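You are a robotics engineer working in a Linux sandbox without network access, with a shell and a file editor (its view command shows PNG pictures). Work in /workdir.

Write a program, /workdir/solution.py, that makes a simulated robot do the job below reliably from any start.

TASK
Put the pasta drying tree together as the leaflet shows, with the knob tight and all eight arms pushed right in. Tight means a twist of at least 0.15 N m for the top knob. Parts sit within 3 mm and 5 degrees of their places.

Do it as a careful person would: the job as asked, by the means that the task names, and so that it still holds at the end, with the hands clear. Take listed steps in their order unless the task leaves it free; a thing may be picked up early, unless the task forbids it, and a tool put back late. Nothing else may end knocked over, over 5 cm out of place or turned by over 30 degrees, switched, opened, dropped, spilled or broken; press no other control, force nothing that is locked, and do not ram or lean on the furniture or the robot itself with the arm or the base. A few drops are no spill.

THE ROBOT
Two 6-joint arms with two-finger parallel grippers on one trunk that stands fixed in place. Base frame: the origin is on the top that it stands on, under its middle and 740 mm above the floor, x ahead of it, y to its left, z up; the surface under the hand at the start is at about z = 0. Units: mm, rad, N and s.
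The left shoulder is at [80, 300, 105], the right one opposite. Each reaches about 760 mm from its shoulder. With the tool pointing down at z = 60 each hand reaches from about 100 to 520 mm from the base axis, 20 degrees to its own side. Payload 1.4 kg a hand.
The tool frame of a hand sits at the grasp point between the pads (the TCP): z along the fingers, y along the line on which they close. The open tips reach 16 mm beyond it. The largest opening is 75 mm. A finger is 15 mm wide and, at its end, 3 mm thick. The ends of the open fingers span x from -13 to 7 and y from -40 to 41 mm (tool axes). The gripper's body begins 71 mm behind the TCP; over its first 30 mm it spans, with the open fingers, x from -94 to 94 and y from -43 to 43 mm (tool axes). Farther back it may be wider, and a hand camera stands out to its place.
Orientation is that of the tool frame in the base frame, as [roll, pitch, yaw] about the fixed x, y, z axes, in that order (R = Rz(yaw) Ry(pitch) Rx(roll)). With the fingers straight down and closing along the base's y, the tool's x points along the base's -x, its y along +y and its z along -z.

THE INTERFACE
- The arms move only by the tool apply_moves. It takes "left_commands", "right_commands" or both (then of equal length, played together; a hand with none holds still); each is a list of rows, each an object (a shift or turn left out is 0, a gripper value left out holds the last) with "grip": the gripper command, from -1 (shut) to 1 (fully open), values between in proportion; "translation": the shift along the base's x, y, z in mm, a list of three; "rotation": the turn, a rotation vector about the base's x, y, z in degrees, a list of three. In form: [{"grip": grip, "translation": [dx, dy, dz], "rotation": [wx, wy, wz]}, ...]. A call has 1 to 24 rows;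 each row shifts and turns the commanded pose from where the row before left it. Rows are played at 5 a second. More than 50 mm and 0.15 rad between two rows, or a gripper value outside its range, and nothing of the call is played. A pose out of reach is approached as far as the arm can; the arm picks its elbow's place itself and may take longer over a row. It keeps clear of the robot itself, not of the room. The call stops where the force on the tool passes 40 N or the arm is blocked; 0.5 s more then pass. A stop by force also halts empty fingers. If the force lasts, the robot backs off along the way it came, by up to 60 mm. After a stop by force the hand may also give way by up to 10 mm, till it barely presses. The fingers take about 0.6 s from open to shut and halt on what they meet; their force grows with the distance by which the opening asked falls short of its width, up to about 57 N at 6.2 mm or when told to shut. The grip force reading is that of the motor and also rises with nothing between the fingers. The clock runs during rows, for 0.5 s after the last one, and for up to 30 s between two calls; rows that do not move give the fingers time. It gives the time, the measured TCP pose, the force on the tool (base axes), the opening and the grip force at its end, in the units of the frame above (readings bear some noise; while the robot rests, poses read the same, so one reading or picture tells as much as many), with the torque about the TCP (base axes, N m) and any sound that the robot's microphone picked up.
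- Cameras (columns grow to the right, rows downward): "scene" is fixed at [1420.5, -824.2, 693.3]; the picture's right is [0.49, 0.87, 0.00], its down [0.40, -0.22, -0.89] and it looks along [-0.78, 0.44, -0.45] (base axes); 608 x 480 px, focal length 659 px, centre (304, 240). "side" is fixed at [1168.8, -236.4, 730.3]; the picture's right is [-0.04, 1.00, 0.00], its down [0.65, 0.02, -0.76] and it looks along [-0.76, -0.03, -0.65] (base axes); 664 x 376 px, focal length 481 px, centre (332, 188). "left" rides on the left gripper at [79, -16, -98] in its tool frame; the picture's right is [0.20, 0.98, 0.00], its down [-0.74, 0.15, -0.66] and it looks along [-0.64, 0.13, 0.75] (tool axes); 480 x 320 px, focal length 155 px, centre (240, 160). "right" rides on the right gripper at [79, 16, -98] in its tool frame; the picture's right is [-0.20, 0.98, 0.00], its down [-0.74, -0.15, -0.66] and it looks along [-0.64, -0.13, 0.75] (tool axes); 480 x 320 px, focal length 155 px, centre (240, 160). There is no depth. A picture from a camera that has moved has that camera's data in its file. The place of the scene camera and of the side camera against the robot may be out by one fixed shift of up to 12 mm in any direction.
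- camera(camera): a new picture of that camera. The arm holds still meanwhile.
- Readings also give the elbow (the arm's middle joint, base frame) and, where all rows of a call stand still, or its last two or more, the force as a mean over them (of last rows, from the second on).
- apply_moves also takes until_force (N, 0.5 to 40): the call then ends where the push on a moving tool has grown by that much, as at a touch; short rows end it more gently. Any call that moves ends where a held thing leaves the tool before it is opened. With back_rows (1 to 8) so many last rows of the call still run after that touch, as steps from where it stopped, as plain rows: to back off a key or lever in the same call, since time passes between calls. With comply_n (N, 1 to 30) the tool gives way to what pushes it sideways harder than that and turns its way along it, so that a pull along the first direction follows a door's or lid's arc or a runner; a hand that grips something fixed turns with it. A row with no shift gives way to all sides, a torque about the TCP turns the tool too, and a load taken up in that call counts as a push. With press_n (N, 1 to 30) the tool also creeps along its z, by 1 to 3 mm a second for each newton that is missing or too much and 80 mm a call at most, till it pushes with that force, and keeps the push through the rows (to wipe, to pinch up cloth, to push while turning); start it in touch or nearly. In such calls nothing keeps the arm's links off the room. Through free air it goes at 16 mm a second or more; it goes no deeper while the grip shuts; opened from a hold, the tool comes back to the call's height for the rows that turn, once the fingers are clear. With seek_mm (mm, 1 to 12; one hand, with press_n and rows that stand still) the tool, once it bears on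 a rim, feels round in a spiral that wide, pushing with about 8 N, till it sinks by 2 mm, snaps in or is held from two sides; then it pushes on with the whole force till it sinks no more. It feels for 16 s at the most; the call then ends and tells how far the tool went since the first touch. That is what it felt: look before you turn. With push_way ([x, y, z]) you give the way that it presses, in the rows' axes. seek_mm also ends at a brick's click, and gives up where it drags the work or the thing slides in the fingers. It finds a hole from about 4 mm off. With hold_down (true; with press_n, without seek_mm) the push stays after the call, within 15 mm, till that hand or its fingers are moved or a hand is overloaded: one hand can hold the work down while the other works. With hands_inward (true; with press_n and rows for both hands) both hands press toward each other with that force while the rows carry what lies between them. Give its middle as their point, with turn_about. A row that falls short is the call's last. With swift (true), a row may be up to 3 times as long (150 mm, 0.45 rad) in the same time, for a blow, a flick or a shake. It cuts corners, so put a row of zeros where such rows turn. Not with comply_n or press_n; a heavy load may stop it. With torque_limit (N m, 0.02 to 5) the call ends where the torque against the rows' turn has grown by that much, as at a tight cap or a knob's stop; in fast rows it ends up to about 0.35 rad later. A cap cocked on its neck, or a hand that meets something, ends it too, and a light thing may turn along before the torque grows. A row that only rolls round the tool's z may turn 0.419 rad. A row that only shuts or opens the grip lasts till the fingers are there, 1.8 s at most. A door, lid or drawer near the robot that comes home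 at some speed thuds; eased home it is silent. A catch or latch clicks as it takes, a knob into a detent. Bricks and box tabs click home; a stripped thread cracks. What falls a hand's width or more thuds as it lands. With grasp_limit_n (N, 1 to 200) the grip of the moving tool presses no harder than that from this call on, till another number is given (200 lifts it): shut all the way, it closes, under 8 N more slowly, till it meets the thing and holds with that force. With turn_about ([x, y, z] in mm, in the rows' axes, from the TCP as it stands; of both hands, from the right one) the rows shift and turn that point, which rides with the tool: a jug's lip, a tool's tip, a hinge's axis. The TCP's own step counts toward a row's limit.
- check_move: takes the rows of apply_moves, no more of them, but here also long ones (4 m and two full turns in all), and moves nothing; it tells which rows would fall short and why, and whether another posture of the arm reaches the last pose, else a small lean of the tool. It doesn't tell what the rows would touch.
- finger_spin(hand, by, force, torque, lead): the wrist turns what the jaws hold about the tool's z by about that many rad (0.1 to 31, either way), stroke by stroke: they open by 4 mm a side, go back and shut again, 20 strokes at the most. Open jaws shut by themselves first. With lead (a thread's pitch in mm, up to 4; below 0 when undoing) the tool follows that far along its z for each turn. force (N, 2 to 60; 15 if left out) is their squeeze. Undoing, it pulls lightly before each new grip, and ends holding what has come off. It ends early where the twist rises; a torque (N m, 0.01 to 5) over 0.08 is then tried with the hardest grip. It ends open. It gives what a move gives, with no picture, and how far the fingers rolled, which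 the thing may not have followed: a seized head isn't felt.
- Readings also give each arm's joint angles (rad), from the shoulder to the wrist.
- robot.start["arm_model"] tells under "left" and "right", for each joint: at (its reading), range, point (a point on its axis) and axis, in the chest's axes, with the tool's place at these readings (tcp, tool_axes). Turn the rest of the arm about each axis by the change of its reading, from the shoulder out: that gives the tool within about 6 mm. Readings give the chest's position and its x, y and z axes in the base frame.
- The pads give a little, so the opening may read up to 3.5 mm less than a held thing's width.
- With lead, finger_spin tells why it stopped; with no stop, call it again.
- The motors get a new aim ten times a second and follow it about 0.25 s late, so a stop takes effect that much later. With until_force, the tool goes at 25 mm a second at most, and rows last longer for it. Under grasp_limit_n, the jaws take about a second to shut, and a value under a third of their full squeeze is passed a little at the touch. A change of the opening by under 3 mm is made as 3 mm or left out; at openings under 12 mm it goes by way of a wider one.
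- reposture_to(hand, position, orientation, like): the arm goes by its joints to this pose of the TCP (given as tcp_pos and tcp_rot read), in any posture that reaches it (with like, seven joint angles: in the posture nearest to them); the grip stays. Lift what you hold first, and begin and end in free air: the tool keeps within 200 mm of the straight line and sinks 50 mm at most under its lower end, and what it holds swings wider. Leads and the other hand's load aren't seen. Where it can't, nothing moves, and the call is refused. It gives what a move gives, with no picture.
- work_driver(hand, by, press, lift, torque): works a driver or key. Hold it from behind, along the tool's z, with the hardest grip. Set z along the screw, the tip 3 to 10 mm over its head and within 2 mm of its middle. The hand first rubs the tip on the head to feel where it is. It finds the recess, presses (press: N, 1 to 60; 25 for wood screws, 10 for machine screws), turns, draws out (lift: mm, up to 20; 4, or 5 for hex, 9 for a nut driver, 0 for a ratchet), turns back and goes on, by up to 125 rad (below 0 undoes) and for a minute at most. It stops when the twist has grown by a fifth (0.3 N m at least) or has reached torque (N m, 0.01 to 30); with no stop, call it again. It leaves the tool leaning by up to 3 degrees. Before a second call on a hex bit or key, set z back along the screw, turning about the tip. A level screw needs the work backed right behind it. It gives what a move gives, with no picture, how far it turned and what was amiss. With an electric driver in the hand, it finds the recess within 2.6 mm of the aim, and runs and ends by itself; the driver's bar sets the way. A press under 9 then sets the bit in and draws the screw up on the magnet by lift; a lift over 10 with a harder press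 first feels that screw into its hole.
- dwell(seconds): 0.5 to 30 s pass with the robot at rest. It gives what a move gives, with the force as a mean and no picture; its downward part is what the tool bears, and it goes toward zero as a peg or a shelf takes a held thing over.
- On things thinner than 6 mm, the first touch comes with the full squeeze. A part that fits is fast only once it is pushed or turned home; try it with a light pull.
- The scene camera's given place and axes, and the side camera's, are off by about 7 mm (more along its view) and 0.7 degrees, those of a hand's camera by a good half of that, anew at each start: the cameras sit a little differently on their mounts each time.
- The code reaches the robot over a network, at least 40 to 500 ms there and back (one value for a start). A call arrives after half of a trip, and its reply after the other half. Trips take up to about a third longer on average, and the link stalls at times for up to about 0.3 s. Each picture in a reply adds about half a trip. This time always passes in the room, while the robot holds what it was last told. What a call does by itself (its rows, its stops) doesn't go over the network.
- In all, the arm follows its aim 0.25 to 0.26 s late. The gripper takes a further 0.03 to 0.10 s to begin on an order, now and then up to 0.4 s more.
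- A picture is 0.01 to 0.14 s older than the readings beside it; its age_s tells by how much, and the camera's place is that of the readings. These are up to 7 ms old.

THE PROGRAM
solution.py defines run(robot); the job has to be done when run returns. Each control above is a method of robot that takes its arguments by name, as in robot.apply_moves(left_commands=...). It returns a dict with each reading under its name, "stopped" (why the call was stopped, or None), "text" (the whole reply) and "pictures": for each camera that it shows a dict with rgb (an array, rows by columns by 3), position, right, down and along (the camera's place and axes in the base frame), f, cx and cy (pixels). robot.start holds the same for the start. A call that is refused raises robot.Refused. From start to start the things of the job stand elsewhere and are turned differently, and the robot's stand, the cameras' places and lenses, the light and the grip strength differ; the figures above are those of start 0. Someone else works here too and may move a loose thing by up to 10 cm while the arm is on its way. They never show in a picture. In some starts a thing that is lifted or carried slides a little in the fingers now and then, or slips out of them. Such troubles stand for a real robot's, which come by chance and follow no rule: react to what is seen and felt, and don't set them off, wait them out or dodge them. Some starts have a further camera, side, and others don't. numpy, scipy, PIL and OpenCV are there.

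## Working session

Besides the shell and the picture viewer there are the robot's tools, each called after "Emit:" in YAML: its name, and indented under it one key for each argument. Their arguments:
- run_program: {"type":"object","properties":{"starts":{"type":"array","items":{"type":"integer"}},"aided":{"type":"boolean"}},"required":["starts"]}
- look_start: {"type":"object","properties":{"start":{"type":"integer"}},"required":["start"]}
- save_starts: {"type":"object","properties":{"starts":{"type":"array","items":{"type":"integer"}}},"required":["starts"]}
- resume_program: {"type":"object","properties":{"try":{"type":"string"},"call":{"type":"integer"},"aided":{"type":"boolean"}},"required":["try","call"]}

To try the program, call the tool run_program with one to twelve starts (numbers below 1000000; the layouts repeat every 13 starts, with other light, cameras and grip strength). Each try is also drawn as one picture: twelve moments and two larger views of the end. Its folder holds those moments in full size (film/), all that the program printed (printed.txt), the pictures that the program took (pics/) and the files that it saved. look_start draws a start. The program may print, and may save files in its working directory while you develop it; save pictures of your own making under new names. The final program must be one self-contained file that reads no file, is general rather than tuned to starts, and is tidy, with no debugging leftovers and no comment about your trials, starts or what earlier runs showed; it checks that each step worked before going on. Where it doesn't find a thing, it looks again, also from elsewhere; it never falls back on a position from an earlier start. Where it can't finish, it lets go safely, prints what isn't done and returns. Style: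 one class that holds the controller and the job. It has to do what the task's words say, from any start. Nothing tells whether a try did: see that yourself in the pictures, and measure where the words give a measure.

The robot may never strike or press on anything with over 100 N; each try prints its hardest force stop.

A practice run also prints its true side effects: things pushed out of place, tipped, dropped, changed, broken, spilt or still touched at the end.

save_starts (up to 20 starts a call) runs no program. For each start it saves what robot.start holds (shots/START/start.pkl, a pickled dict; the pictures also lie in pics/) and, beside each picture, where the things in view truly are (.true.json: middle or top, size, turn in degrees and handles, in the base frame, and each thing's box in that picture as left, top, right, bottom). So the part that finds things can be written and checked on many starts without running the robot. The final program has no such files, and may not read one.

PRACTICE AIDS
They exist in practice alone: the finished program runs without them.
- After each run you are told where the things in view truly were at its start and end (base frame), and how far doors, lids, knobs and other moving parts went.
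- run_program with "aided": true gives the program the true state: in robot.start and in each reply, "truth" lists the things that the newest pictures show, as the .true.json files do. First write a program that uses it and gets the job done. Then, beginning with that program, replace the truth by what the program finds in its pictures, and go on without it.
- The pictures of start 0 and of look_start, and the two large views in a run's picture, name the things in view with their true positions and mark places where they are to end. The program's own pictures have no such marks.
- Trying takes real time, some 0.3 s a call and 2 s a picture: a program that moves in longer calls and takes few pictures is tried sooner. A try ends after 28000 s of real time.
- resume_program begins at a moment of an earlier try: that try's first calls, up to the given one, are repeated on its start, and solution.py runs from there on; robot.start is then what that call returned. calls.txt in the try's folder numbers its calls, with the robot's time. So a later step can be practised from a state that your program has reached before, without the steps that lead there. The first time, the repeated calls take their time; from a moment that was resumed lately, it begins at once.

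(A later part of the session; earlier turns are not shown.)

```bash
cd /workdir && cat src/picture.py src/lab.py src/dev.py; cat tmp/rm1.py tmp/hdr.py tmp/rep.py
```

```text
# ---------------------------------------------------------------- pictures

def ramp(value, zero, one):
    return np.clip((value - zero) / (one - zero), 0, 1)


class Picture:
    """A camera picture with its pinhole model; the pose has x right, y down and z along the view."""

    WAYS = 8

    def __init__(self, shot):
        self.image = cv2.GaussianBlur(np.asarray(shot['rgb'], np.float32), (0, 0), 0.6)
        self.f = shot['f']
        self.centre = np.array([shot['cx'] - 0.5, shot['cy'] - 0.5])
        self.size = np.array(self.image.shape[1::-1])
        u, _, vt = np.linalg.svd(np.stack([shot['right'], shot['down'], shot['along']], 1))
        self.pose = pose(u @ vt, shot['position'])
        red, green, blue = np.log(self.image + 4).transpose(2, 0, 1)
        self.tones = np.stack([red - green, blue - green, green], -1)
        self.gain = 1 / np.clip(cv2.blur(self.image.mean(2), (5, 5)) / 80, 0.35, 1)
        across, down = (cv2.Sobel(self.image, cv2.CV_32F, i, 1 - i) * self.gain[..., None] / 8 for i in (1, 0))
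        xx, xy, yy = (np.sum(a * b, 2) for a, b in ((across, across), (across, down), (down, down)))
        steps = [np.sqrt(np.abs(np.cos(a) ** 2 * xx + np.sin(2 * a) * xy + np.sin(a) ** 2 * yy), dtype=np.float32)
                 for a in circle(self.WAYS) / 2]
        self.edges = np.array([cv2.GaussianBlur(ramp(step - steps[i - self.WAYS // 2], 1.0, 9.0), (0, 0), 1.0)
                               for i, step in enumerate(steps)])
        self.colours = {}

    def classify(self, table):
        """Tells wood, table and robot apart, given the table's tones in this camera."""
        red, blue, light = (self.tones - np.float32(table)).transpose(2, 0, 1)
        glare = ramp(self.image[..., 0], 238, 248) * ramp(blue, 0.09, 0.03)
        wood = np.maximum(glare, ramp(red - 0.7 * blue, 0.2, 0.34) * ramp(red, 0.1, 0.2))
        self.colours = {'wood': wood, 'pale': wood * ramp(light, -2.6, -2.1),
                        'dark': np.maximum(wood * ramp(light, 0.2, -0.1), ramp(light, -0.9, -1.3)),
                        'robot': ramp(light, 0.0, -0.4) * ramp(red, 0.42, 0.32),
                        'table': ramp(np.hypot(red, 0.8 * blue), 0.11, 0.07) * ramp(light, -1.3, -1.0)}

    def project(self, points):
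        return self.centre + self.f * points[..., :2] / np.maximum(points[..., 2:], 1e-3)

    def inside(self, pixels, border=2):
        return np.all((pixels >= border) & (pixels <= self.size - 1 - border), -1)

    def sample(self, image, pixels):
        pixels = np.ascontiguousarray(pixels, np.float32)
        return cv2.remap(image, pixels, None, cv2.INTER_LINEAR, borderMode=cv2.BORDER_REPLICATE)

    def covered(self, hidden, step):
        """The pixels behind which points are hidden, tried in steps of some pixels."""
        coarse = np.stack(np.meshgrid(*[np.arange(0, n, step) for n in self.size]), -1)
        rays = unit(np.concatenate([coarse - self.centre, np.full(coarse.shape[:2] + (1,), self.f)], -1))
        mask = hidden(3000 * rays.reshape(-1, 3)).reshape(coarse.shape[:2])
        return cv2.resize(np.uint8(mask), None, fx=step, fy=step)[:self.size[1], :self.size[0]] > 0

    def on_plane(self, camera, height=0.0):
        """Where each pixel's ray meets a level plane; far away if it doesn't."""
        flat = (np.stack(np.meshgrid(*map(np.arange, self.size)), -1) - self.centre) / self.f
        rays = flat @ camera[:3, :2].T + camera[:3, 2]
        return camera[:2, 3] + rays[..., :2] * (camera[2, 3] - height) / np.maximum(-rays[..., 2:], 1e-3)


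class Outline:
    """The edges that a shape shows in a picture, and their fit to that picture."""

    def __init__(self, picture, shape, X, hidden):
        """X is the shape's pose in the camera's frame; hidden tells which points there other things cover."""
        self.picture, self.shape = picture, shape
        eye = inv(X)[:3, 3]
        P, D, out = shape.contours(eye)
        seen = apply(X, P)
        pixels = picture.project(seen)
        length = norm(picture.project(apply(X, P + D)) - pixels)
        keep = np.flatnonzero((seen[:, 2] > 20) & picture.inside(pixels, 4) & (length > 0.05))
        spacing = max(1.5, length[keep].sum() / 260)
        keep = keep[np.diff(np.cumsum(length[keep]) // spacing, prepend=-1) > 0]
        keep = keep[~shape.hides(eye, P[keep])]
        keep = keep[~hidden(seen[keep])]
        self.points, self.steps, self.outward = P[keep], D[keep], out[keep]
        self.lengths = np.maximum(length[keep], spacing)
        self.outer = self.outward.any(1)
        self.length = self.lengths.sum()

    def at(self, X):
        """Pixels, outward normals, and how the pixels follow a small move of the shape."""
        picture, seen = self.picture, apply(X, self.points)
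        pixels = picture.project(seen)
        lens = np.concatenate([np.tile(picture.f * np.eye(2), (len(seen), 1, 1)),
                               (picture.centre - pixels)[..., None]], 2) @ X[:3, :3] / seen[:, 2, None, None]
        normals = unit(np.einsum('nij,nj->ni', lens, self.steps))[:, ::-1] * [1, -1]
        normals[np.einsum('ni,nij,nj->n', normals, lens, self.outward) < 0] *= -1
        return pixels, normals, np.concatenate([lens, np.cross(self.points[:, None], lens)], 2)

    def spread(self, X, cov):
        """The ways in which the pose is unsure (columns, one sigma each), and the pixels that each amounts to."""
        _, normals, flow = self.at(X)
        rows = np.einsum('ni,nij->nj', normals, flow)
        root = np.linalg.cholesky(cov + 1e-12 * np.eye(6))
        sizes, ways = np.linalg.eigh(root.T @ rows.T @ rows @ root / len(rows))
        return root @ ways, np.sqrt(sizes.clip(0))

    def guesses(self, X, cov, rng):
        """The few poses within the uncertainty at which the outline lies best on edges."""
        ways, sizes = self.spread(X, cov)
        if sizes[-1] < 0.7:
            return [X]
        picture, some = self.picture, slice(None, None, 1 + len(self.points) // 70)
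        pixels, normals, flow = (a[some] for a in self.at(X))
        draws = 1.3 * rng.standard_normal((int(min(9000, 3 * np.prod(1 + 3 * sizes))), 6)) * (sizes > 0.35)
        draws[0] = 0
        shifted = pixels + (draws @ (flow @ ways).reshape(-1, 6).T).reshape(len(draws), -1, 2)
        u, v = np.clip(np.rint(shifted).astype(np.int32), 0, picture.size - 1).transpose(2, 0, 1)
        way = np.rint(np.arctan2(normals[:, 1], normals[:, 0]) / np.pi * picture.WAYS).astype(int) % picture.WAYS
        colour = picture.sample(picture.colours[self.shape.colour], shifted - 1.5 * normals * self.outer[some, None])
        score = np.mean((0.25 + picture.edges[way, v, u]) * colour, 1) - 0.004 * np.sum(draws ** 2, 1)
        found = []
        for _ in range(3):
            best = draws[score.argmax()]
            found.append(X @ twist(ways @ best))
            score[norm((draws - best) * sizes) < 2.5] = -1
            if score.max() < 0:
                break
        return found

    def offsets(self, pixels, normals, reach):
        """How far along its normal each point finds an edge, and how clear that edge is."""
        picture, along = self.picture, np.arange(-reach - 1, reach + 1.1, 0.5)
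        profile = picture.sample(picture.image, pixels[:, None] + along[:, None] * normals[:, None])
        step = norm(profile[:, 2:] - profile[:, :-2]) * picture.sample(picture.gain, pixels[:, None])
        peaks = (step[:, 1:-1] >= step[:, :-2]) & (step[:, 1:-1] > step[:, 2:])
        score = np.minimum(step[:, 1:-1], 30) * peaks * np.exp(-0.5 * (along[2:-2] / reach) ** 2)
        i, j = np.arange(len(score)), score.argmax(1)
        a, b, c = step[i, j], step[i, j + 1], step[i, j + 2]
        offset = along[j + 2] + np.clip(0.25 * (a - c) / np.minimum(a - 2 * b + c, -1e-6), -0.5, 0.5)
        inner = pixels + (offset - np.outer((1.5, 3), self.outer))[..., None] * normals
        colour = picture.sample(picture.colours[self.shape.colour], inner).max(0)
        return offset, ramp(score[i, j], 4, 14) * ramp(colour, 0.1, 0.5)

    def refine(self, X, prior, cov, reaches):
        """Draws the pose onto the edges. Gives it, the share of edges found, and what they tell of prior's error."""
        stiffness = np.linalg.inv(cov + 1e-12 * np.eye(6))
        for reach in reaches:
            pixels, normals, flow = self.at(X)
            offset, clear = self.offsets(pixels, normals, reach)
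            rows, so_far, x = np.einsum('ni,nij->nj', normals, flow), untwist(inv(prior) @ X), np.zeros(6)
            for _ in range(3):
                weight = clear * np.minimum(self.lengths, 3) / (1 + ((offset - rows @ x) * 2.5 / reach) ** 2) ** 2
                information, pull = rows.T @ (rows * weight[:, None]), rows.T @ (weight * offset)
                x = np.linalg.solve(information + stiffness, pull - stiffness @ so_far)
            X = X @ twist(x)
        worth = self.lengths * np.where(self.outer, 1, 0.35)
        share = np.sum(worth * ramp(clear, 0, 0.5) * ramp(np.abs(offset - rows @ x), 1.2, 0.6)) / worth.sum()
        return X, share, information, information @ so_far + pull


def match(picture, shape, X, cov, hidden, rng, outline=None):
    """Fits a shape whose pose in the camera's frame is about X. Gives what refine gives and the edges' length."""
    outline = outline or Outline(picture, shape, X, hidden)
    if outline.length < 20:
        return None
    fits = [outline.refine(guess, X, cov, (3, 2)) for guess in outline.guesses(X, cov, rng)]
    best = max(fits, key=lambda fit: fit[1])[0]
    if gap(best, X)[0] > 0.7 or gap(best, X)[1] > DEG:
        outline = Outline(picture, shape, best, hidden)
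    return (*outline.refine(best, X, cov, (2, 1.5, 1.5)), outline.length) if outline.length >= 20 else None


class Lab(Dev):
    """practice only: leaves parts leaning on other things, then finds and takes them again"""
    def checkpoint(self, tag):
        if getattr(self, 'mark', False): super().checkpoint(tag)
    def retry(self, what, f, n=4):
        for i in range(n):
            try:
                if i: self.recover()
                self.working = None
                r = f(); self.room.forgive(); self.say('OK', what, i + 1); return r or True
            except Failure as e: self.say('FAILURE', what, e)
    def assemble(self):
        W = self.world; self.explore()
        for b in W.bodies:
            if b.shape: self.retry('locate', partial(self.locate, b), 2)
        self.site = shift(2000, 0); rng = np.random.default_rng(int(abs(self.robot.start['pictures']['scene']['position'][0]) * 10))
        names = list(rng.permutation(['upper foot', 'post', 'pale hub', 'dark hub', 'collar', 'knob', 'dowel', 'dowel']))
        for name in names:
            if self.robot.t > 1500: break
            part = W.part.get(name) or W.dowels[rng.integers(8)]
            others = [p for p in W.parts if p is not part and p.name not in ('dowel', 'knob', 'collar') and 230 < min(norm(W.place(p)[:3, 3] - b) for b in BASE.values()) < 560]
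            def lean():
                self.locate(part)
                n = 300; o = others[rng.integers(len(others))]; c = apply(W.place(o), o.shape.balls[rng.integers(len(o.shape.balls), size=n), :3]) * [1, 1, 0]
                c[:, :2] += rng.normal(0, 1, (n, 2)) * {'upper foot': 45, 'post': 50, 'dowel': 30}.get(name, 16)
                c = c[self.room.lookup(self.room.table, c[:, :2]) > (130 if name in ('upper foot', 'post') else 80)][:4]
                if not len(c): raise Failure('no place')
                goals = pose(p=c + (38 + rng.uniform(0, 40)) * EZ) @ rz(rng.uniform(0, 6.3, len(c))) @ part.shape.rests[0]
                hand = self.fetch(part, goals); goal = self.twin(hand, goals, self.UP)
                self.travel(hand, goal @ inv(part.pose)); self.say('LEAVE', name, 'over', o.name, apply(goal, part.shape.middle))
                self.held[hand] = None; W.lose(part); self.grip(hand, 75); self.back_out(hand, moved(W.place(hand), 45 * EZ))
            if not self.retry('lean ' + name, lean, 2): continue
            self.mark = True; self.checkpoint(self.robot.n); self.mark = False
            def again():
                self.locate(part); T = W.place(part); m = apply(T, part.shape.middle)
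                self.say('LOCATED', name, m, T[2, :3], min(self.true(name), key=lambda t: norm(np.array(t[0]) - m), default=None))
                spots = self.spots(part, 40); self.put(self.fetch(part, spots), spots)
            self.recover()
            self.retry('again ' + name, again)
        self.finish()

def run(robot):
    d = Lab(robot)
    try: d.assemble()
    except Exception: print(traceback.format_exc())
    finally: d.save()


import builtins, pickle, time, os, sys, traceback, copy
_f = open('log.txt', 'w')
np.set_printoptions(precision=2, suppress=True, linewidth=200, legacy='1.25')
def print(*a, **k): builtins.print(*a, file=_f, flush=True)
U = np.array([1, 1, 1, 57.3, 57.3, 57.3])
NAMES={'lower cross foot':'lower foot','upper cross foot':'upper foot','pasta tree post':'post','pale hub':'pale hub','dark hub':'dark hub','spacer collar':'collar','top knob':'knob','drying arm':'dowel'}

class Spy:
    """logs all calls"""
    def __init__(self, robot):
        self.robot = robot; self.start = robot.start; self.log = []; self.shots = []; self.plays = []; self.n = 0; self.truth = robot.start.get('truth'); self.owner = None; self.Refused = robot.Refused; self.t = 0; self.wall = 0
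    def __getattr__(self, name):
        if name.startswith('__'): raise AttributeError(name)
        def f(**kw):
            t0 = time.time(); r = getattr(self.robot, name)(**kw); self.n += 1; self.wall += time.time() - t0
            if r.get('truth'): self.truth = r['truth']
            self.t = r.get('time', self.t)
            self.log.append((self.n, name, {k: v for k, v in r.items() if k not in ('pictures', 'text')}))
            extra = [l for l in r['text'].split('\n') if l and not l.startswith(('left_', 'right_', 'time', 'chest', 'taken', 'every row')) and 'joints allow' not in l]
            if r.get('stopped') or (extra and name != 'camera'): print('  |', self.n, name, r.get('stopped'), extra)
            if name == 'camera':
                w = self.owner.world; p = r['pictures'][kw['camera']]
                self.shots.append(dict(p, rgb=cv2.imencode('.jpg', np.asarray(p['rgb'])[..., ::-1], [1, 93])[1], cam=kw['camera'], n=self.n, joints=dict(w.joints), opening=dict(w.opening), truth=r.get('truth')))
            return r
        return f

class DevPickler(pickle.Pickler):
    def persistent_id(self, o):
        if isinstance(o, type) and globals().get(o.__name__) is o and o.__name__ in ('Shape', 'Body', 'World', 'Room', 'Picture', 'Spy', 'Dev'): return o.__name__
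    def reducer_override(self, o):
        if type(o).__name__ in ('Shape', 'Body', 'World', 'Room', 'Picture'): return object.__new__, (type(o),), o.__dict__
        return NotImplemented
class DevUnpickler(pickle.Unpickler):
    def persistent_load(self, n): return globals()[n]

class Dev(Assembler):
    def __init__(self, robot):
        spy = Spy(robot); super().__init__(spy); spy.owner = self; self.t0 = time.time(); self.c0 = time.process_time()
    def say(self, *a):
        print('[%d #%d t=%.0f]' % (self.robot.n, len(self.robot.shots), self.robot.t), *a)
        if a[0] == 'STEP' and self.explored: self.checkpoint(self.robot.n)
    def noted(self, c, s):
        W = self.world; shot = self.robot.shots[-1]
        shot['camera'] = W.place(W.cameras[c]); shot['parts'] = [(p.name, W.place(p), p in s, W.fits.get(p)) for p in W.parts]
        for e in W.events: self.say('   event', c, *e)
        return s
    def look(self, *cameras):
        return set().union(*[self.noted(c, Assembler.look(self, c)) for c in cameras])
    def chart(self, c, p):
        return self.noted(c, super().chart(c, p))
    def checkpoint(self, tag):
        state = {k: v for k, v in self.__dict__.items() if k not in ('robot', 'reply', 't0', 'c0')}
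        R = self.room; keep = R.views, R.space; R.dev = None; R.views, R.space = [(*v[:4], cv2.imencode('.png', v[4])[1]) for v in R.views], None
        G = {p.shape: p.shape.grasps for p in self.world.bodies if p.shape}
        for s in G: s.grasps = None
        with open(f'ck_{tag}.pkl', 'wb') as f: DevPickler(f).dump((state, self.robot.n))
        R.views, R.space = keep
        for s in G: s.grasps = G[s]
    def restore(self, path):
        fresh = self.world; state, n = DevUnpickler(open(path, 'rb')).load(); self.__dict__.update(state); self.robot.n = n
        for a, b in zip(self.world.bodies, fresh.bodies): a.shape = b.shape; a.__dict__.setdefault('strayed', not a.found and a.play.any())
        self.room.set_heights(self.room.heights); self.room.views = [(*v[:4], cv2.imdecode(v[4], 0)) for v in self.room.views]
    def save(self):
        self.say('END wall %.0f robot %.0f cpu %.0f' % (time.time() - self.t0, self.robot.wall, time.process_time() - self.c0))
        pickle.dump({'log': self.robot.log, 'shots': self.robot.shots, 'start': self.robot.start}, open('log.pkl', 'wb'))
    def true(self, name):
        return [(t['centre'], t['yaw'], t.get('tilt')) for t in self.robot.truth or () if NAMES.get(t['name']) == name]
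    def truth_in(self, hub, socket):
        h = [t for t in self.robot.truth or () if NAMES.get(t['name']) == hub.name]
        if not h: return ''
        c = np.array(h[0]['centre']); e = (self.world.place(hub) @ socket @ shift(z=70))[:3, 3]
        t = min((t for t in self.robot.truth if t['name'] == 'drying arm'), key=lambda t: norm(np.array(t['centre']) - e), default=None)
        return t and 'TRUE %.1f tilt %s' % (114 - norm(np.array(t['centre']) - c), t['tilt'])

RESUME = None
def run(robot):
    d = Dev(robot)
    try:
        if RESUME: d.restore(RESUME)
        d.assemble()
    except Exception:
        print(traceback.format_exc())
    finally:
        d.save()
# offline rummage on the search pictures of 039_start33
exec(open('/workdir/tmp/hdr.py').read())
d=restored('039_start33',513); W=d.world; L=load('039_start33'); part=W.part['dark hub']
F={}
for i in range(172,176):
    s=L['shots'][i-1]; s['rgb']=s['rgb'][...,::-1]; p=replay(W,s); W.see(s['cam'],p); F[i]=W.finder(s['cam'],p,[part]); print(i,s['cam'],F[i].camera[:3,3])
t=time.time(); T=rummage(part.shape,list(F.values()),np.array([656,-328,0.]),d.rng); print(time.time()-t)
for f,s,X in RUMMAGED: print('%.2f'%f,s,apply(X,part.shape.middle),X[2,:3])
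print(apply(T,part.shape.middle),T[2,:3])
ims=[]
for i,f in F.items():
    im=cv2.resize(np.uint8(f.picture.image[...,::-1]),None,fx=3,fy=3); o=Outline(f.picture,part.shape,inv(f.camera)@T,f.hidden); px=o.at(inv(f.camera)@T)[0]
    for u in px: cv2.circle(im,tuple(np.round((u+.5)*3-.5).astype(int)),1,(0,0,255),-1)
    c=(px.mean(0)*3).astype(int).clip(150,[1290,810]); ims.append(im[c[1]-150:c[1]+150,c[0]-150:c[0]+150])
cv2.imwrite('/workdir/tmp/m.png',np.hstack(ims))
exec(open('/workdir/tools_dev.py').read())
src=open('/workdir/solution.py').read().replace("open('log.txt', 'w')","sys.stdout"); exec(compile(src,'/workdir/solution.py','exec'))
class Fake: Refused=Exception
def offline(run):
    L=load(run); rb=Fake(); rb.start=L['start']; d=Dev(rb); d.cheat(); W=d.world
    for c in ('scene','side'): p=W.develop(c,rb.start['pictures'][c]); W.see(c,p); d.room.note(c,p)
    for sh in L['shots'][:12]: p=replay(W,sh); W.see(sh['cam'],p); d.room.note(sh['cam'],p)
    d.room.remap(); return d
def restored(run,tag):
    rb=Fake(); rb.start=pickle.load(open(f'/workdir/runs/{run}/log.pkl','rb'))['start']; d=Dev(rb); d.restore(f'/workdir/runs/{run}/ck_{tag}.pkl'); return d
"""exact offline replay of a dev run from a checkpoint: d=replayer(run,ck,upto[,source]); d.assemble() raises Stop at call upto"""
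exec(open('/workdir/tools_dev.py').read())
import glob
class Stop(BaseException): pass
class Tape:
    Refused=KeyError
    def __init__(s,run,n,upto):
        s.run=run; L=pickle.load(open(f'/workdir/runs/{run}/log.pkl','rb')); s.start=L['start']; s.log={k:(name,r) for k,name,r in L['log']}; s.shots={x['n']:x for x in L['shots']}; s.n=n; s.upto=upto; s.args={}
        s.files=sorted((f for f in glob.glob(f'/workdir/runs/{run}/pics/*.png') if '/000_' not in f),key=lambda f:int(f.split('/')[-1].split('_')[0])); s.order={x['n']:i for i,x in enumerate(L['shots'])}
        s.lines={int(l.split()[1]):l for l in open(f'/workdir/runs/{run}/log.txt') if l.startswith('  | ')}
    def __getattr__(s,name):
        if name.startswith('__'): raise AttributeError(name)
        def f(**kw):
            s.n+=1; s.args[s.n]=kw
            if s.n>s.upto or s.log[s.n][0]!=name: raise Stop((s.n,name,s.log.get(s.n,[0])[0]))
            r=dict(s.log[s.n][1],text=s.lines.get(s.n,''))
            if name=='camera': r['pictures']={kw['camera']:dict(s.shots[s.n],rgb=cv2.imread(s.files[s.order[s.n]])[...,::-1].copy())}
            return r
        return f
def replayer(run,ck,upto,source=None):
    exec(compile(open(source or f'/workdir/runs/{run}/solution.py').read().replace("open('log.txt', 'w')","sys.stdout"),source or f'/workdir/runs/{run}/solution.py','exec'),globals())
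    tape=Tape(run,ck,upto); d=Dev(tape); d.checkpoint=lambda n:None; d.tape=tape
    if ck: d.restore(f'/workdir/runs/{run}/ck_{ck}.pkl'); d.reply=tape.log[max(k for k in tape.log if k<=ck and tape.log[k][0] in ('apply_moves','dwell'))][1]
    return d
```

```bash
cd /workdir && cat src/control.py
```

```text
# ---------------------------------------------------------------- the controller and the job

class Failure(Exception):
    """A step didn't work."""


class NoWay(Failure):
    """An arm can't get to where it is wanted."""


# A part's seat is a pose in its base's frame. Coming from above, it meets the base at the height of the mouth when
# it is still depth above that seat, and passes over the base from clear on. Seated, it can turn by play degrees.
Joint = namedtuple('Joint', 'base seat mouth depth clear play')


class Assembler:
    """Drives the two arms and builds the tree."""

    JOINTS = {'upper foot': Joint('lower foot', rz(np.pi / 2), 30, 30, 30, (0, 0, 0.3)),
              'post': Joint('upper foot', shift(z=2), 30, 28, 28, (1, 1, 0.4)),
              'pale hub': Joint('post', shift(z=208), 290, 82, 92, (0.2, 0.2, 0.5)),
              'collar': Joint('post', shift(z=234), 290, 56, 66, (0, 0, 0)),
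              'dark hub': Joint('post', shift(z=264) @ rz(np.pi / 4), 290, 26, 36, (0.2, 0.2, 0.5)),
              'knob': Joint('post', shift(z=298), 300, 2, 10, (0.2, 0.2, 0))}
    ASIDE = np.array([0, 0, 1.5, -1.5, 1.2j, -1.2j, 3, -3])  # along and across the line of sight
    TRIES = 8

    DITHER = np.repeat([1.55, -1.42, 1.29, -1.17, 1.05, -0.94, 0.83, -0.72, 0.6, -0.45, 0, 0], 2)[:-1]
    DITHER_WAYS = np.array([1, 1, -1, 1, -1, 1])
    PARKED = {hand: DEG * np.array([(azimuth, *bend, 72, 0, 0) for bend in ((-12, 65), (-30, 65), (15, 60))
                                    for azimuth in ways])
              for hand, ways in zip(HANDS, ((10, 30, 55), (-25, -10, -40, -60)))}
    STATIONS = {'right': ((-30, -1), (0, -1), (30, -1), (25, 1), (-10, 1), (-45, 1)),
                'left': ((-70, -1), (-40, -1), (-10, -1), (20, -1))}

    def __init__(self, robot):
        self.robot, self.reply = robot, robot.start
        self.rng = np.random.default_rng(0)
        self.world = World(robot.start, self.rng)
        self.room = Room(self.world, self.rng)
        self.aim = {hand: read_pose(robot.start, hand) for hand in HANDS}
        self.sag, self.adrift = {hand: np.zeros(6) for hand in HANDS}, set()
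        self.held, self.width = dict.fromkeys(HANDS), {}
        self.bracing = self.working = self.site = None
        self.arms = dict.fromkeys((hub, i) for hub in ('pale hub', 'dark hub') for i in range(4))
        self.explored = self.tight = self.checked = False

    # ------------------------------------------------------------ moving

    def call(self, name, **arguments):
        try:
            self.reply = getattr(self.robot, name)(**arguments)
        except self.robot.Refused as refused:
            raise Failure(str(refused)) from refused
        for hand in HANDS:
            self.world.read(hand, ik(hand, read_pose(self.reply, hand)))
            self.world.opening[hand] = self.reply[hand + '_gripper_width']
        return self.reply

    def rows(self, hand, commands):
        """The rows for joint commands, rounded as the robot takes them, and the commanded pose at which they end."""
        aim, rows = self.aim[hand], []
        for T in fk(hand, commands):
            step, turn = (T - aim)[:3, 3].round(1), (rotvec(T @ inv(aim)) / DEG).round(2)
            aim = pose(Rotation.from_rotvec(turn * DEG).as_matrix() @ aim[:3, :3], aim[:3, 3] + step)
            rows.append({'translation': step.tolist(), 'rotation': turn.tolist()})
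        return rows, aim

    def send(self, hand, rows, aim, **options):
        """Plays rows that end at a commanded pose. False if they are cut short, which leaves that pose adrift."""
        reply = self.call('apply_moves', **{hand + '_commands': rows}, **options)
        halted = reply['stopped'] or 'out of reach' in reply['text']
        self.aim[hand] = read_pose(reply, hand) if halted else aim
        if halted:
            self.adrift.add(hand)
        return not halted and 'leant on' not in reply['text']

    def play(self, hand, commands, vetted=True):
        """Plays joint commands, one for each row; long steps are split."""
        q = np.vstack([ik(hand, self.aim[hand]), np.clip(commands, Q_LOW + 0.02, Q_HIGH - 0.02)])
        far, turn = gap(fk(hand, q[:-1]), fk(hand, q[1:]))
        splits = np.ceil(np.maximum(far / 46, turn / 0.138) + 1e-9)
        times = np.concatenate([i + np.arange(1, n + 1) / n for i, n in enumerate(splits)])
        q = np.array([np.interp(times, np.arange(len(q)), joint) for joint in q.T]).T
        for first in range(0, len(q), 24):
            batch = q[first:first + 24]
            if vetted:
                self.vet(hand, batch)
            played = self.send(hand, *self.rows(hand, batch))
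            self.check_holds()
            if not played:
                raise Failure(f'a move of the {hand} arm was hindered')

    def vet(self, hand, commands):
        """Asks the robot about moves that pass close to itself, and keeps farther from what it objects to."""
        world, room = self.world, self.room
        if room.rooms(hand, commands, hand_balls(hand, 75), None, [world.arm_balls(OTHER[hand])]).min() < 40:
            text = self.robot.check_move(**{hand + '_commands': self.rows(hand, commands)[0]})['text']
            short = re.search(r'fall short: row (\d+)', text)
            if short:
                if 'other arm' in text:
                    room.elbow_room += 10
                else:
                    room.body_room += 3
                    room.refused[hand].append(ik(hand, world.arm(hand, commands[int(short.group(1)) - 1])[0]))
                raise NoWay(f'the {hand} arm would come too near the robot')

    def check_holds(self):
        for hand, part in self.held.items():
            if part and self.world.opening[hand] < self.width[hand] - 5:
                self.held[hand] = None
                self.world.lose(part)
                raise Failure(f'the {part.name} slipped out of the fingers')

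    def effort(self, hand, q):
        """How far the command has to lie beyond the readings to carry the load."""
        frames, part, torque = chain(hand, q), self.held[hand], 0
        if part:
            torque = torques(frames, apply(frames[-1] @ part.pose, part.shape.middle), part.shape.weight * EZ)
        return SAG + self.sag[hand] + torque / STIFFNESS

    def track(self, hand, readings):
        """Commands that lead the readings by the joints' friction."""
        q = self.world.joints[hand]
        lead = np.clip((ik(hand, self.aim[hand]) - self.effort(hand, q) - q) / friction(hand, q), -1, 1)
        commands = []
        for wanted in readings:
            lead, q = np.clip(lead + (wanted - q) / (0.12 * DEG), -1, 1), wanted
            commands.append(q + self.effort(hand, q) + friction(hand, q) * lead)
        return np.array(commands)

    def follow(self, hand, path, pace=42.0, vetted=True):
        """Goes through true joint angles, slowly at both ends."""
        readings = np.array([self.world.joints[hand]] + [self.world.readings_for(hand, T) for T in fk(hand, path[1:])])
        marks = np.r_[0, np.cumsum(norm(np.diff(readings, axis=0) * JOINT_REACH) + 1e-6)]
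        stops = [0.0]
        while stops[-1] < marks[-1]:
            stops.append(stops[-1] + min(pace, 8 + stops[-1], 5 + 0.45 * (marks[-1] - stops[-1])))
        stops += [marks[-1]] * 2
        if marks[-1] > 0.5:
            readings = np.array([np.interp(stops[1:], marks, joint) for joint in readings.T]).T
            self.play(hand, self.track(hand, readings), vetted)

    def slide(self, hand, *poses, pace=18.0, vetted=True):
        """Goes in straight lines through true tool poses."""
        stops = [self.world.place(hand)]
        for T in poses:
            stops += list(blend(stops[-1], T, np.linspace(0, 1, int(gap(stops[-1], T)[0] / 15) + 2)[1:]))
        self.follow(hand, ik(hand, np.array(stops)), pace, vetted)

    def back_out(self, hand, *poses):
        """Slides out of a tight place, as far as the robot allows, and goes on if that is cut short."""
        for _ in range(3):
            with suppress(Failure):
                return self.slide(hand, *poses, vetted=False)

    def shake(self, hand, readings, lag=0):
        """Goes to some readings with a dying shake, which frees the joints of their friction."""
        strokes = np.outer(self.DITHER, friction(hand, readings) * self.DITHER_WAYS)
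        self.play(hand, readings + self.effort(hand, readings) + strokes + lag)

    def realign(self, hand):
        """If a move was cut short, finds the commanded pose again from where a shake leaves the arm."""
        if hand in self.adrift:
            self.sag[hand] = np.zeros(6)
            self.shake(hand, self.world.joints[hand])
            self.aim[hand] = fk(hand, self.world.joints[hand] + self.effort(hand, self.world.joints[hand]))
            self.adrift.discard(hand)

    def settle(self, hand, T, learning=0.6):
        """Comes to rest at a true pose, and learns from what is left how far the joints sag there."""
        wanted = self.world.readings_for(hand, T)
        self.shake(hand, wanted)
        self.sag[hand] += learning * np.clip(wanted - self.world.joints[hand], -DEG, DEG)

    def home_in(self, hand, T, *limits):
        """Settles at a true pose once for each limit that the hand is farther off than, in mm or in degrees."""
        for limit in limits:
            miss, turn = gap(self.world.place(hand), T)
            if miss > limit or turn > limit * DEG:
                self.settle(hand, T)

    def ease(self, hand, T):
        """Goes a short way straight to a true pose, without lagging aside."""
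        wanted = self.world.readings_for(hand, T)
        self.shake(hand, wanted, np.outer(ramp(np.arange(len(self.DITHER)), 13, 0), self.world.joints[hand] - wanted))

    def centre(self, hand, tool, tip, way, cameras):
        """Lines up the held part's tip with a way that it is to go; tool gives the pose for that, as last seen."""
        def miss():
            point = apply(self.held[hand].pose, tip)
            return norm(np.cross(apply(self.world.place(hand), point) - apply(tool(), point), way))
        for _ in range(3):
            for _ in range(3):
                self.settle(hand, tool())
                if miss() < 0.9:
                    break
            self.look(*cameras)
            self.say('  centred %.1f' % miss()) #D
            if miss() < 1.2:
                break

    def approach(self, hand, T, way):
        """Comes to a true pose along a way, and on the last stretch makes up for what the arm lags."""
        self.slide(hand, moved(T, -1.5 * way), moved(T, -way))
        self.sag[hand] += np.clip(self.world.readings_for(hand, moved(T, -way)) - self.world.joints[hand], -DEG, DEG)
        self.slide(hand, T)

    def grip(self, hand, opening, force=200):
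        self.send(hand, [{'grip': float(np.clip(opening / 37.5 - 1, -1, 1))}] * 2, self.aim[hand], grasp_limit_n=force)
        return self.world.opening[hand]

    def posture(self, hand):
        return ik(hand, self.world.place(hand))

    def carried(self, hand, opening):
        """The balls of a hand and of what it holds, in the tool's frame."""
        part, balls = self.held[hand], [hand_balls(hand, opening)]
        if part:
            balls.append(np.column_stack([carry(part.pose, part.shape.balls), part.shape.balls[:, 3]]))
        return np.vstack(balls)

    def arm_at(self, hand, tools):
        """The balls of an arm and of what it holds, at these tool poses."""
        centres, radii = arm_balls(chain(hand, ik(hand, np.array(tools))), self.carried(hand, 75))
        return centres.reshape(-1, 3), np.tile(radii, len(tools))

    def freedom(self, hand, reserved=()):
        """The room that an arm has at any joint angles, as things stand and with some balls reserved."""
        return partial(self.room.rooms, hand, carried=self.carried(hand, self.world.opening[hand]),
                       scene=self.room.scene([self.held[hand]]), others=[self.world.arm_balls(OTHER[hand]), *reserved])

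    def go(self, hand, goal):
        """Goes to true joint angles by a free way."""
        for _ in range(4):
            path = self.room.route(self.posture(hand), goal, self.freedom(hand))
            if path is None:
                break
            self.sag[hand] *= np.exp(-norm(path[-1] - path[0]))
            with suppress(NoWay):
                self.follow(hand, path)
                return self.realign(hand)
        raise NoWay(f'there is no free way for the {hand} arm')

    def park(self, hand, reserved=()):
        """Draws an arm up and out of the other one's way."""
        rooms = np.minimum(self.freedom(hand, reserved)(self.PARKED[hand]), (30, 30, 30, 45))
        self.go(hand, self.PARKED[hand][(3 * rooms[:, :3].min(1) + rooms[:, 3]).argmax()])

    def travel(self, hand, *tools):
        """Goes to the first of some tool poses; the other arm makes room for all of them, unless it is bracing."""
        q, other = ik(hand, np.array(tools)), OTHER[hand]
        self.working = hand, q[-1]
        if self.bracing != other:
            if self.freedom(hand)(q)[:, 3].min() > 20:
                with suppress(NoWay):
                    return self.go(hand, q[0])
            reserved = [self.arm_at(hand, tools)]
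            try:
                self.park(other, reserved)
            except NoWay:
                self.park(hand)
                self.park(other, reserved)
        self.go(hand, q[0])

    # ------------------------------------------------------------ looking

    def snap(self, camera):
        return self.world.develop(camera, self.robot.camera(camera=camera)['pictures'][camera])

    def look(self, *cameras):
        """Takes pictures; gives the parts that they show where these are thought to be."""
        return set().union(*(self.world.see(camera, self.snap(camera)) for camera in cameras))

    def expect(self, part, *cameras):
        """True if a part, or the tree that it is built into, shows in its place. If it plainly isn't there, the step
        fails."""
        world, root = self.world, part.root()
        signs = {other for other in world.family(root) if part.fitted and other.fitted} | {part}
        if any(signs & self.look(*cameras) for _ in range(3)):
            return True
        if part.misses > 1:
            self.look(*(camera for camera in world.cameras if camera not in HANDS))
        if part.misses > 1:
            if not part.fitted:
                world.lose(root if root.misses > 1 and not root.fitted else part)
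            raise Failure(f"the {part.name} isn't where it was")
        return False

    def view(self, hand, targets, near, far, liking, reserved=()):
        """Takes a hand's camera to where it shows these points, clear of reserved balls. True if it got there."""
        candidates = self.room.viewpoints(hand, targets.mean(0), near, far, liking)[:350]
        if not len(candidates):
            return False
        candidates = candidates[self.freedom(hand, reserved)(candidates).min(1) > 18][:40]
        shown = [self.world.shows(hand, T, targets) for T in fk(hand, candidates)]
        for i in np.argsort(np.arange(len(shown)) / 120 - np.array(shown))[:3]:
            if shown[i] >= 0.5:
                with suppress(NoWay):
                    self.go(hand, candidates[i])
                    return True
        return False

    def overlook(self, place, near, far, side=0 * EZ):
        """Takes the nearest hand that can to where it looks down on a place, best from one side. Gives that hand."""
        ring = place + 40 * rz(circle(6))[:, :3, 0]
        hands = sorted(HANDS, key=lambda hand: norm(BASE[hand] - place) + 1000 * bool(self.held[hand]))
        return next((hand for hand in hands if self.view(hand, ring, near, far, lambda away: 3 * away @ (EZ + side))), None)

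    def look_at(self, place, near=200, far=330):
        """Looks down on a place; gives the parts seen."""
        hand = self.overlook(place, near, far)
        return self.chart(hand, self.snap(hand)) if hand else set()

    def scout(self, place, near=250, far=450, sought=()):
        """Looks at a place from all round, and maps the room anew. Gives a finder for each picture."""
        finders = []
        for side in rz(circle(4))[:, :3, 0]:
            if hand := self.overlook(place, near, far, 0.6 * side):
                self.chart(hand, picture := self.snap(hand))
                finders.append(self.world.finder(hand, picture, sought))
        self.room.remap()
        return finders

    def locate(self, part):
        """Looks for a thing until its place is known: where it was last, at patches that weren't made out, and
        all over the table. A part that has strayed may lean on others, and is looked at from all round."""
        world, room, root = self.world, self.room, part.root()
        if root.known and not root.strayed:
            return
        last = apply(world.place(root), root.shape.middle) * [1, 1, 0]
        self.look(*world.cameras)
        cells = [np.r_[cell, 0] for cell in room.cells[::20, ::20][room.table[::20, ::20] > 0]]
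        hints = [hint for some in world.hints.values() for hint in some if room.lookup(room.table, hint[None, :2]) > 0]
        hints, cells = (sorted(some, key=lambda place: norm(place - last)) for some in (hints, cells))
        likely = [last] * root.strayed + hints
        for i, place in enumerate(likely + cells):
            self.say('SEARCH', root.name, place, root.known) #D
            if not root.known:
                self.look_at(place)
            if root.strayed and len(world.family(root)) == 1 and (root.known or i < min(3, len(likely))):
                self.trace(root, apply(world.place(root), root.shape.middle) if root.known else place)
            if root.known:
                root.strayed = False
                return
        raise Failure(f"the {root.name} isn't to be found")

    def trace(self, part, place):
        """Finds how a part lies near a place, even if it isn't flat on the table."""
        finders = self.scout(place * [1, 1, 0], 200, 330, [part])
        T = rummage(part.shape, finders, place * [1, 1, 0], self.rng) if finders else None
        self.say('TRACE', part.name, part.known, len(finders), T is not None and (apply(T, part.shape.middle), T[2, :3])) #D
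        if T is not None:
            self.world.lay(part, T, sigmas(2.5, 3))
            self.look_at(apply(T, part.shape.middle), 150, 250)

    def rise(self, hand):
        """Goes up from the start, leaning the tool as the wrist needs it. An arm that is swung aside keeps its hand
        narrow and turned away from the middle of the table."""
        start, azimuth = read_pose(self.reply, hand), self.world.joints[hand][0]
        facing = rz(azimuth)
        heights = np.linspace(start[2, 3], 345, 12)
        lean = facing @ ry(-np.interp(heights, (start[2, 3], 250, 345), (0, 34, 55)) * DEG) @ inv(facing)
        commands = ik(hand, moved(lean @ pose(start[:3, :3]), start[:3, 3] + np.outer(heights - start[2, 3], EZ)))
        commands += azimuth * np.outer(ramp(np.arange(12), -1, 2), (0.15, 0, 0, 0, -0.16, -0.6))
        self.grip(hand, 4)
        self.play(hand, np.vstack([commands[:1], commands, commands[-1:], commands[-1:]]))

    def chart(self, camera, picture):
        self.room.note(camera, picture)
        return self.world.see(camera, picture)

    def explore(self):
        """Finds the parts and maps the table, sweeping each hand's camera over it from above all that stands there."""
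        world = self.world
        for camera in world.cameras if not self.room.views else ():
            picture = world.develop(camera, self.robot.start['pictures'][camera])
            world.see(camera, picture)
            if camera not in HANDS:
                self.room.note(camera, picture)
        for hand in HANDS:
            if world.place(hand)[2, 3] < 300:
                self.rise(hand)
            self.grip(hand, 75)
        for camera in world.cameras:
            self.look(camera) if camera in HANDS else self.chart(camera, self.snap(camera))
        for hand, stations in self.STATIONS.items():
            for azimuth, side in stations:
                with suppress(NoWay):
                    goal = np.array([azimuth, 1, 72, 75, -29 * side, 108 * side]) * DEG
                    self.follow(hand, np.array([self.posture(hand), goal]), 60)
                    self.chart(hand, self.snap(hand))
        self.room.remap()
        self.explored = True
```

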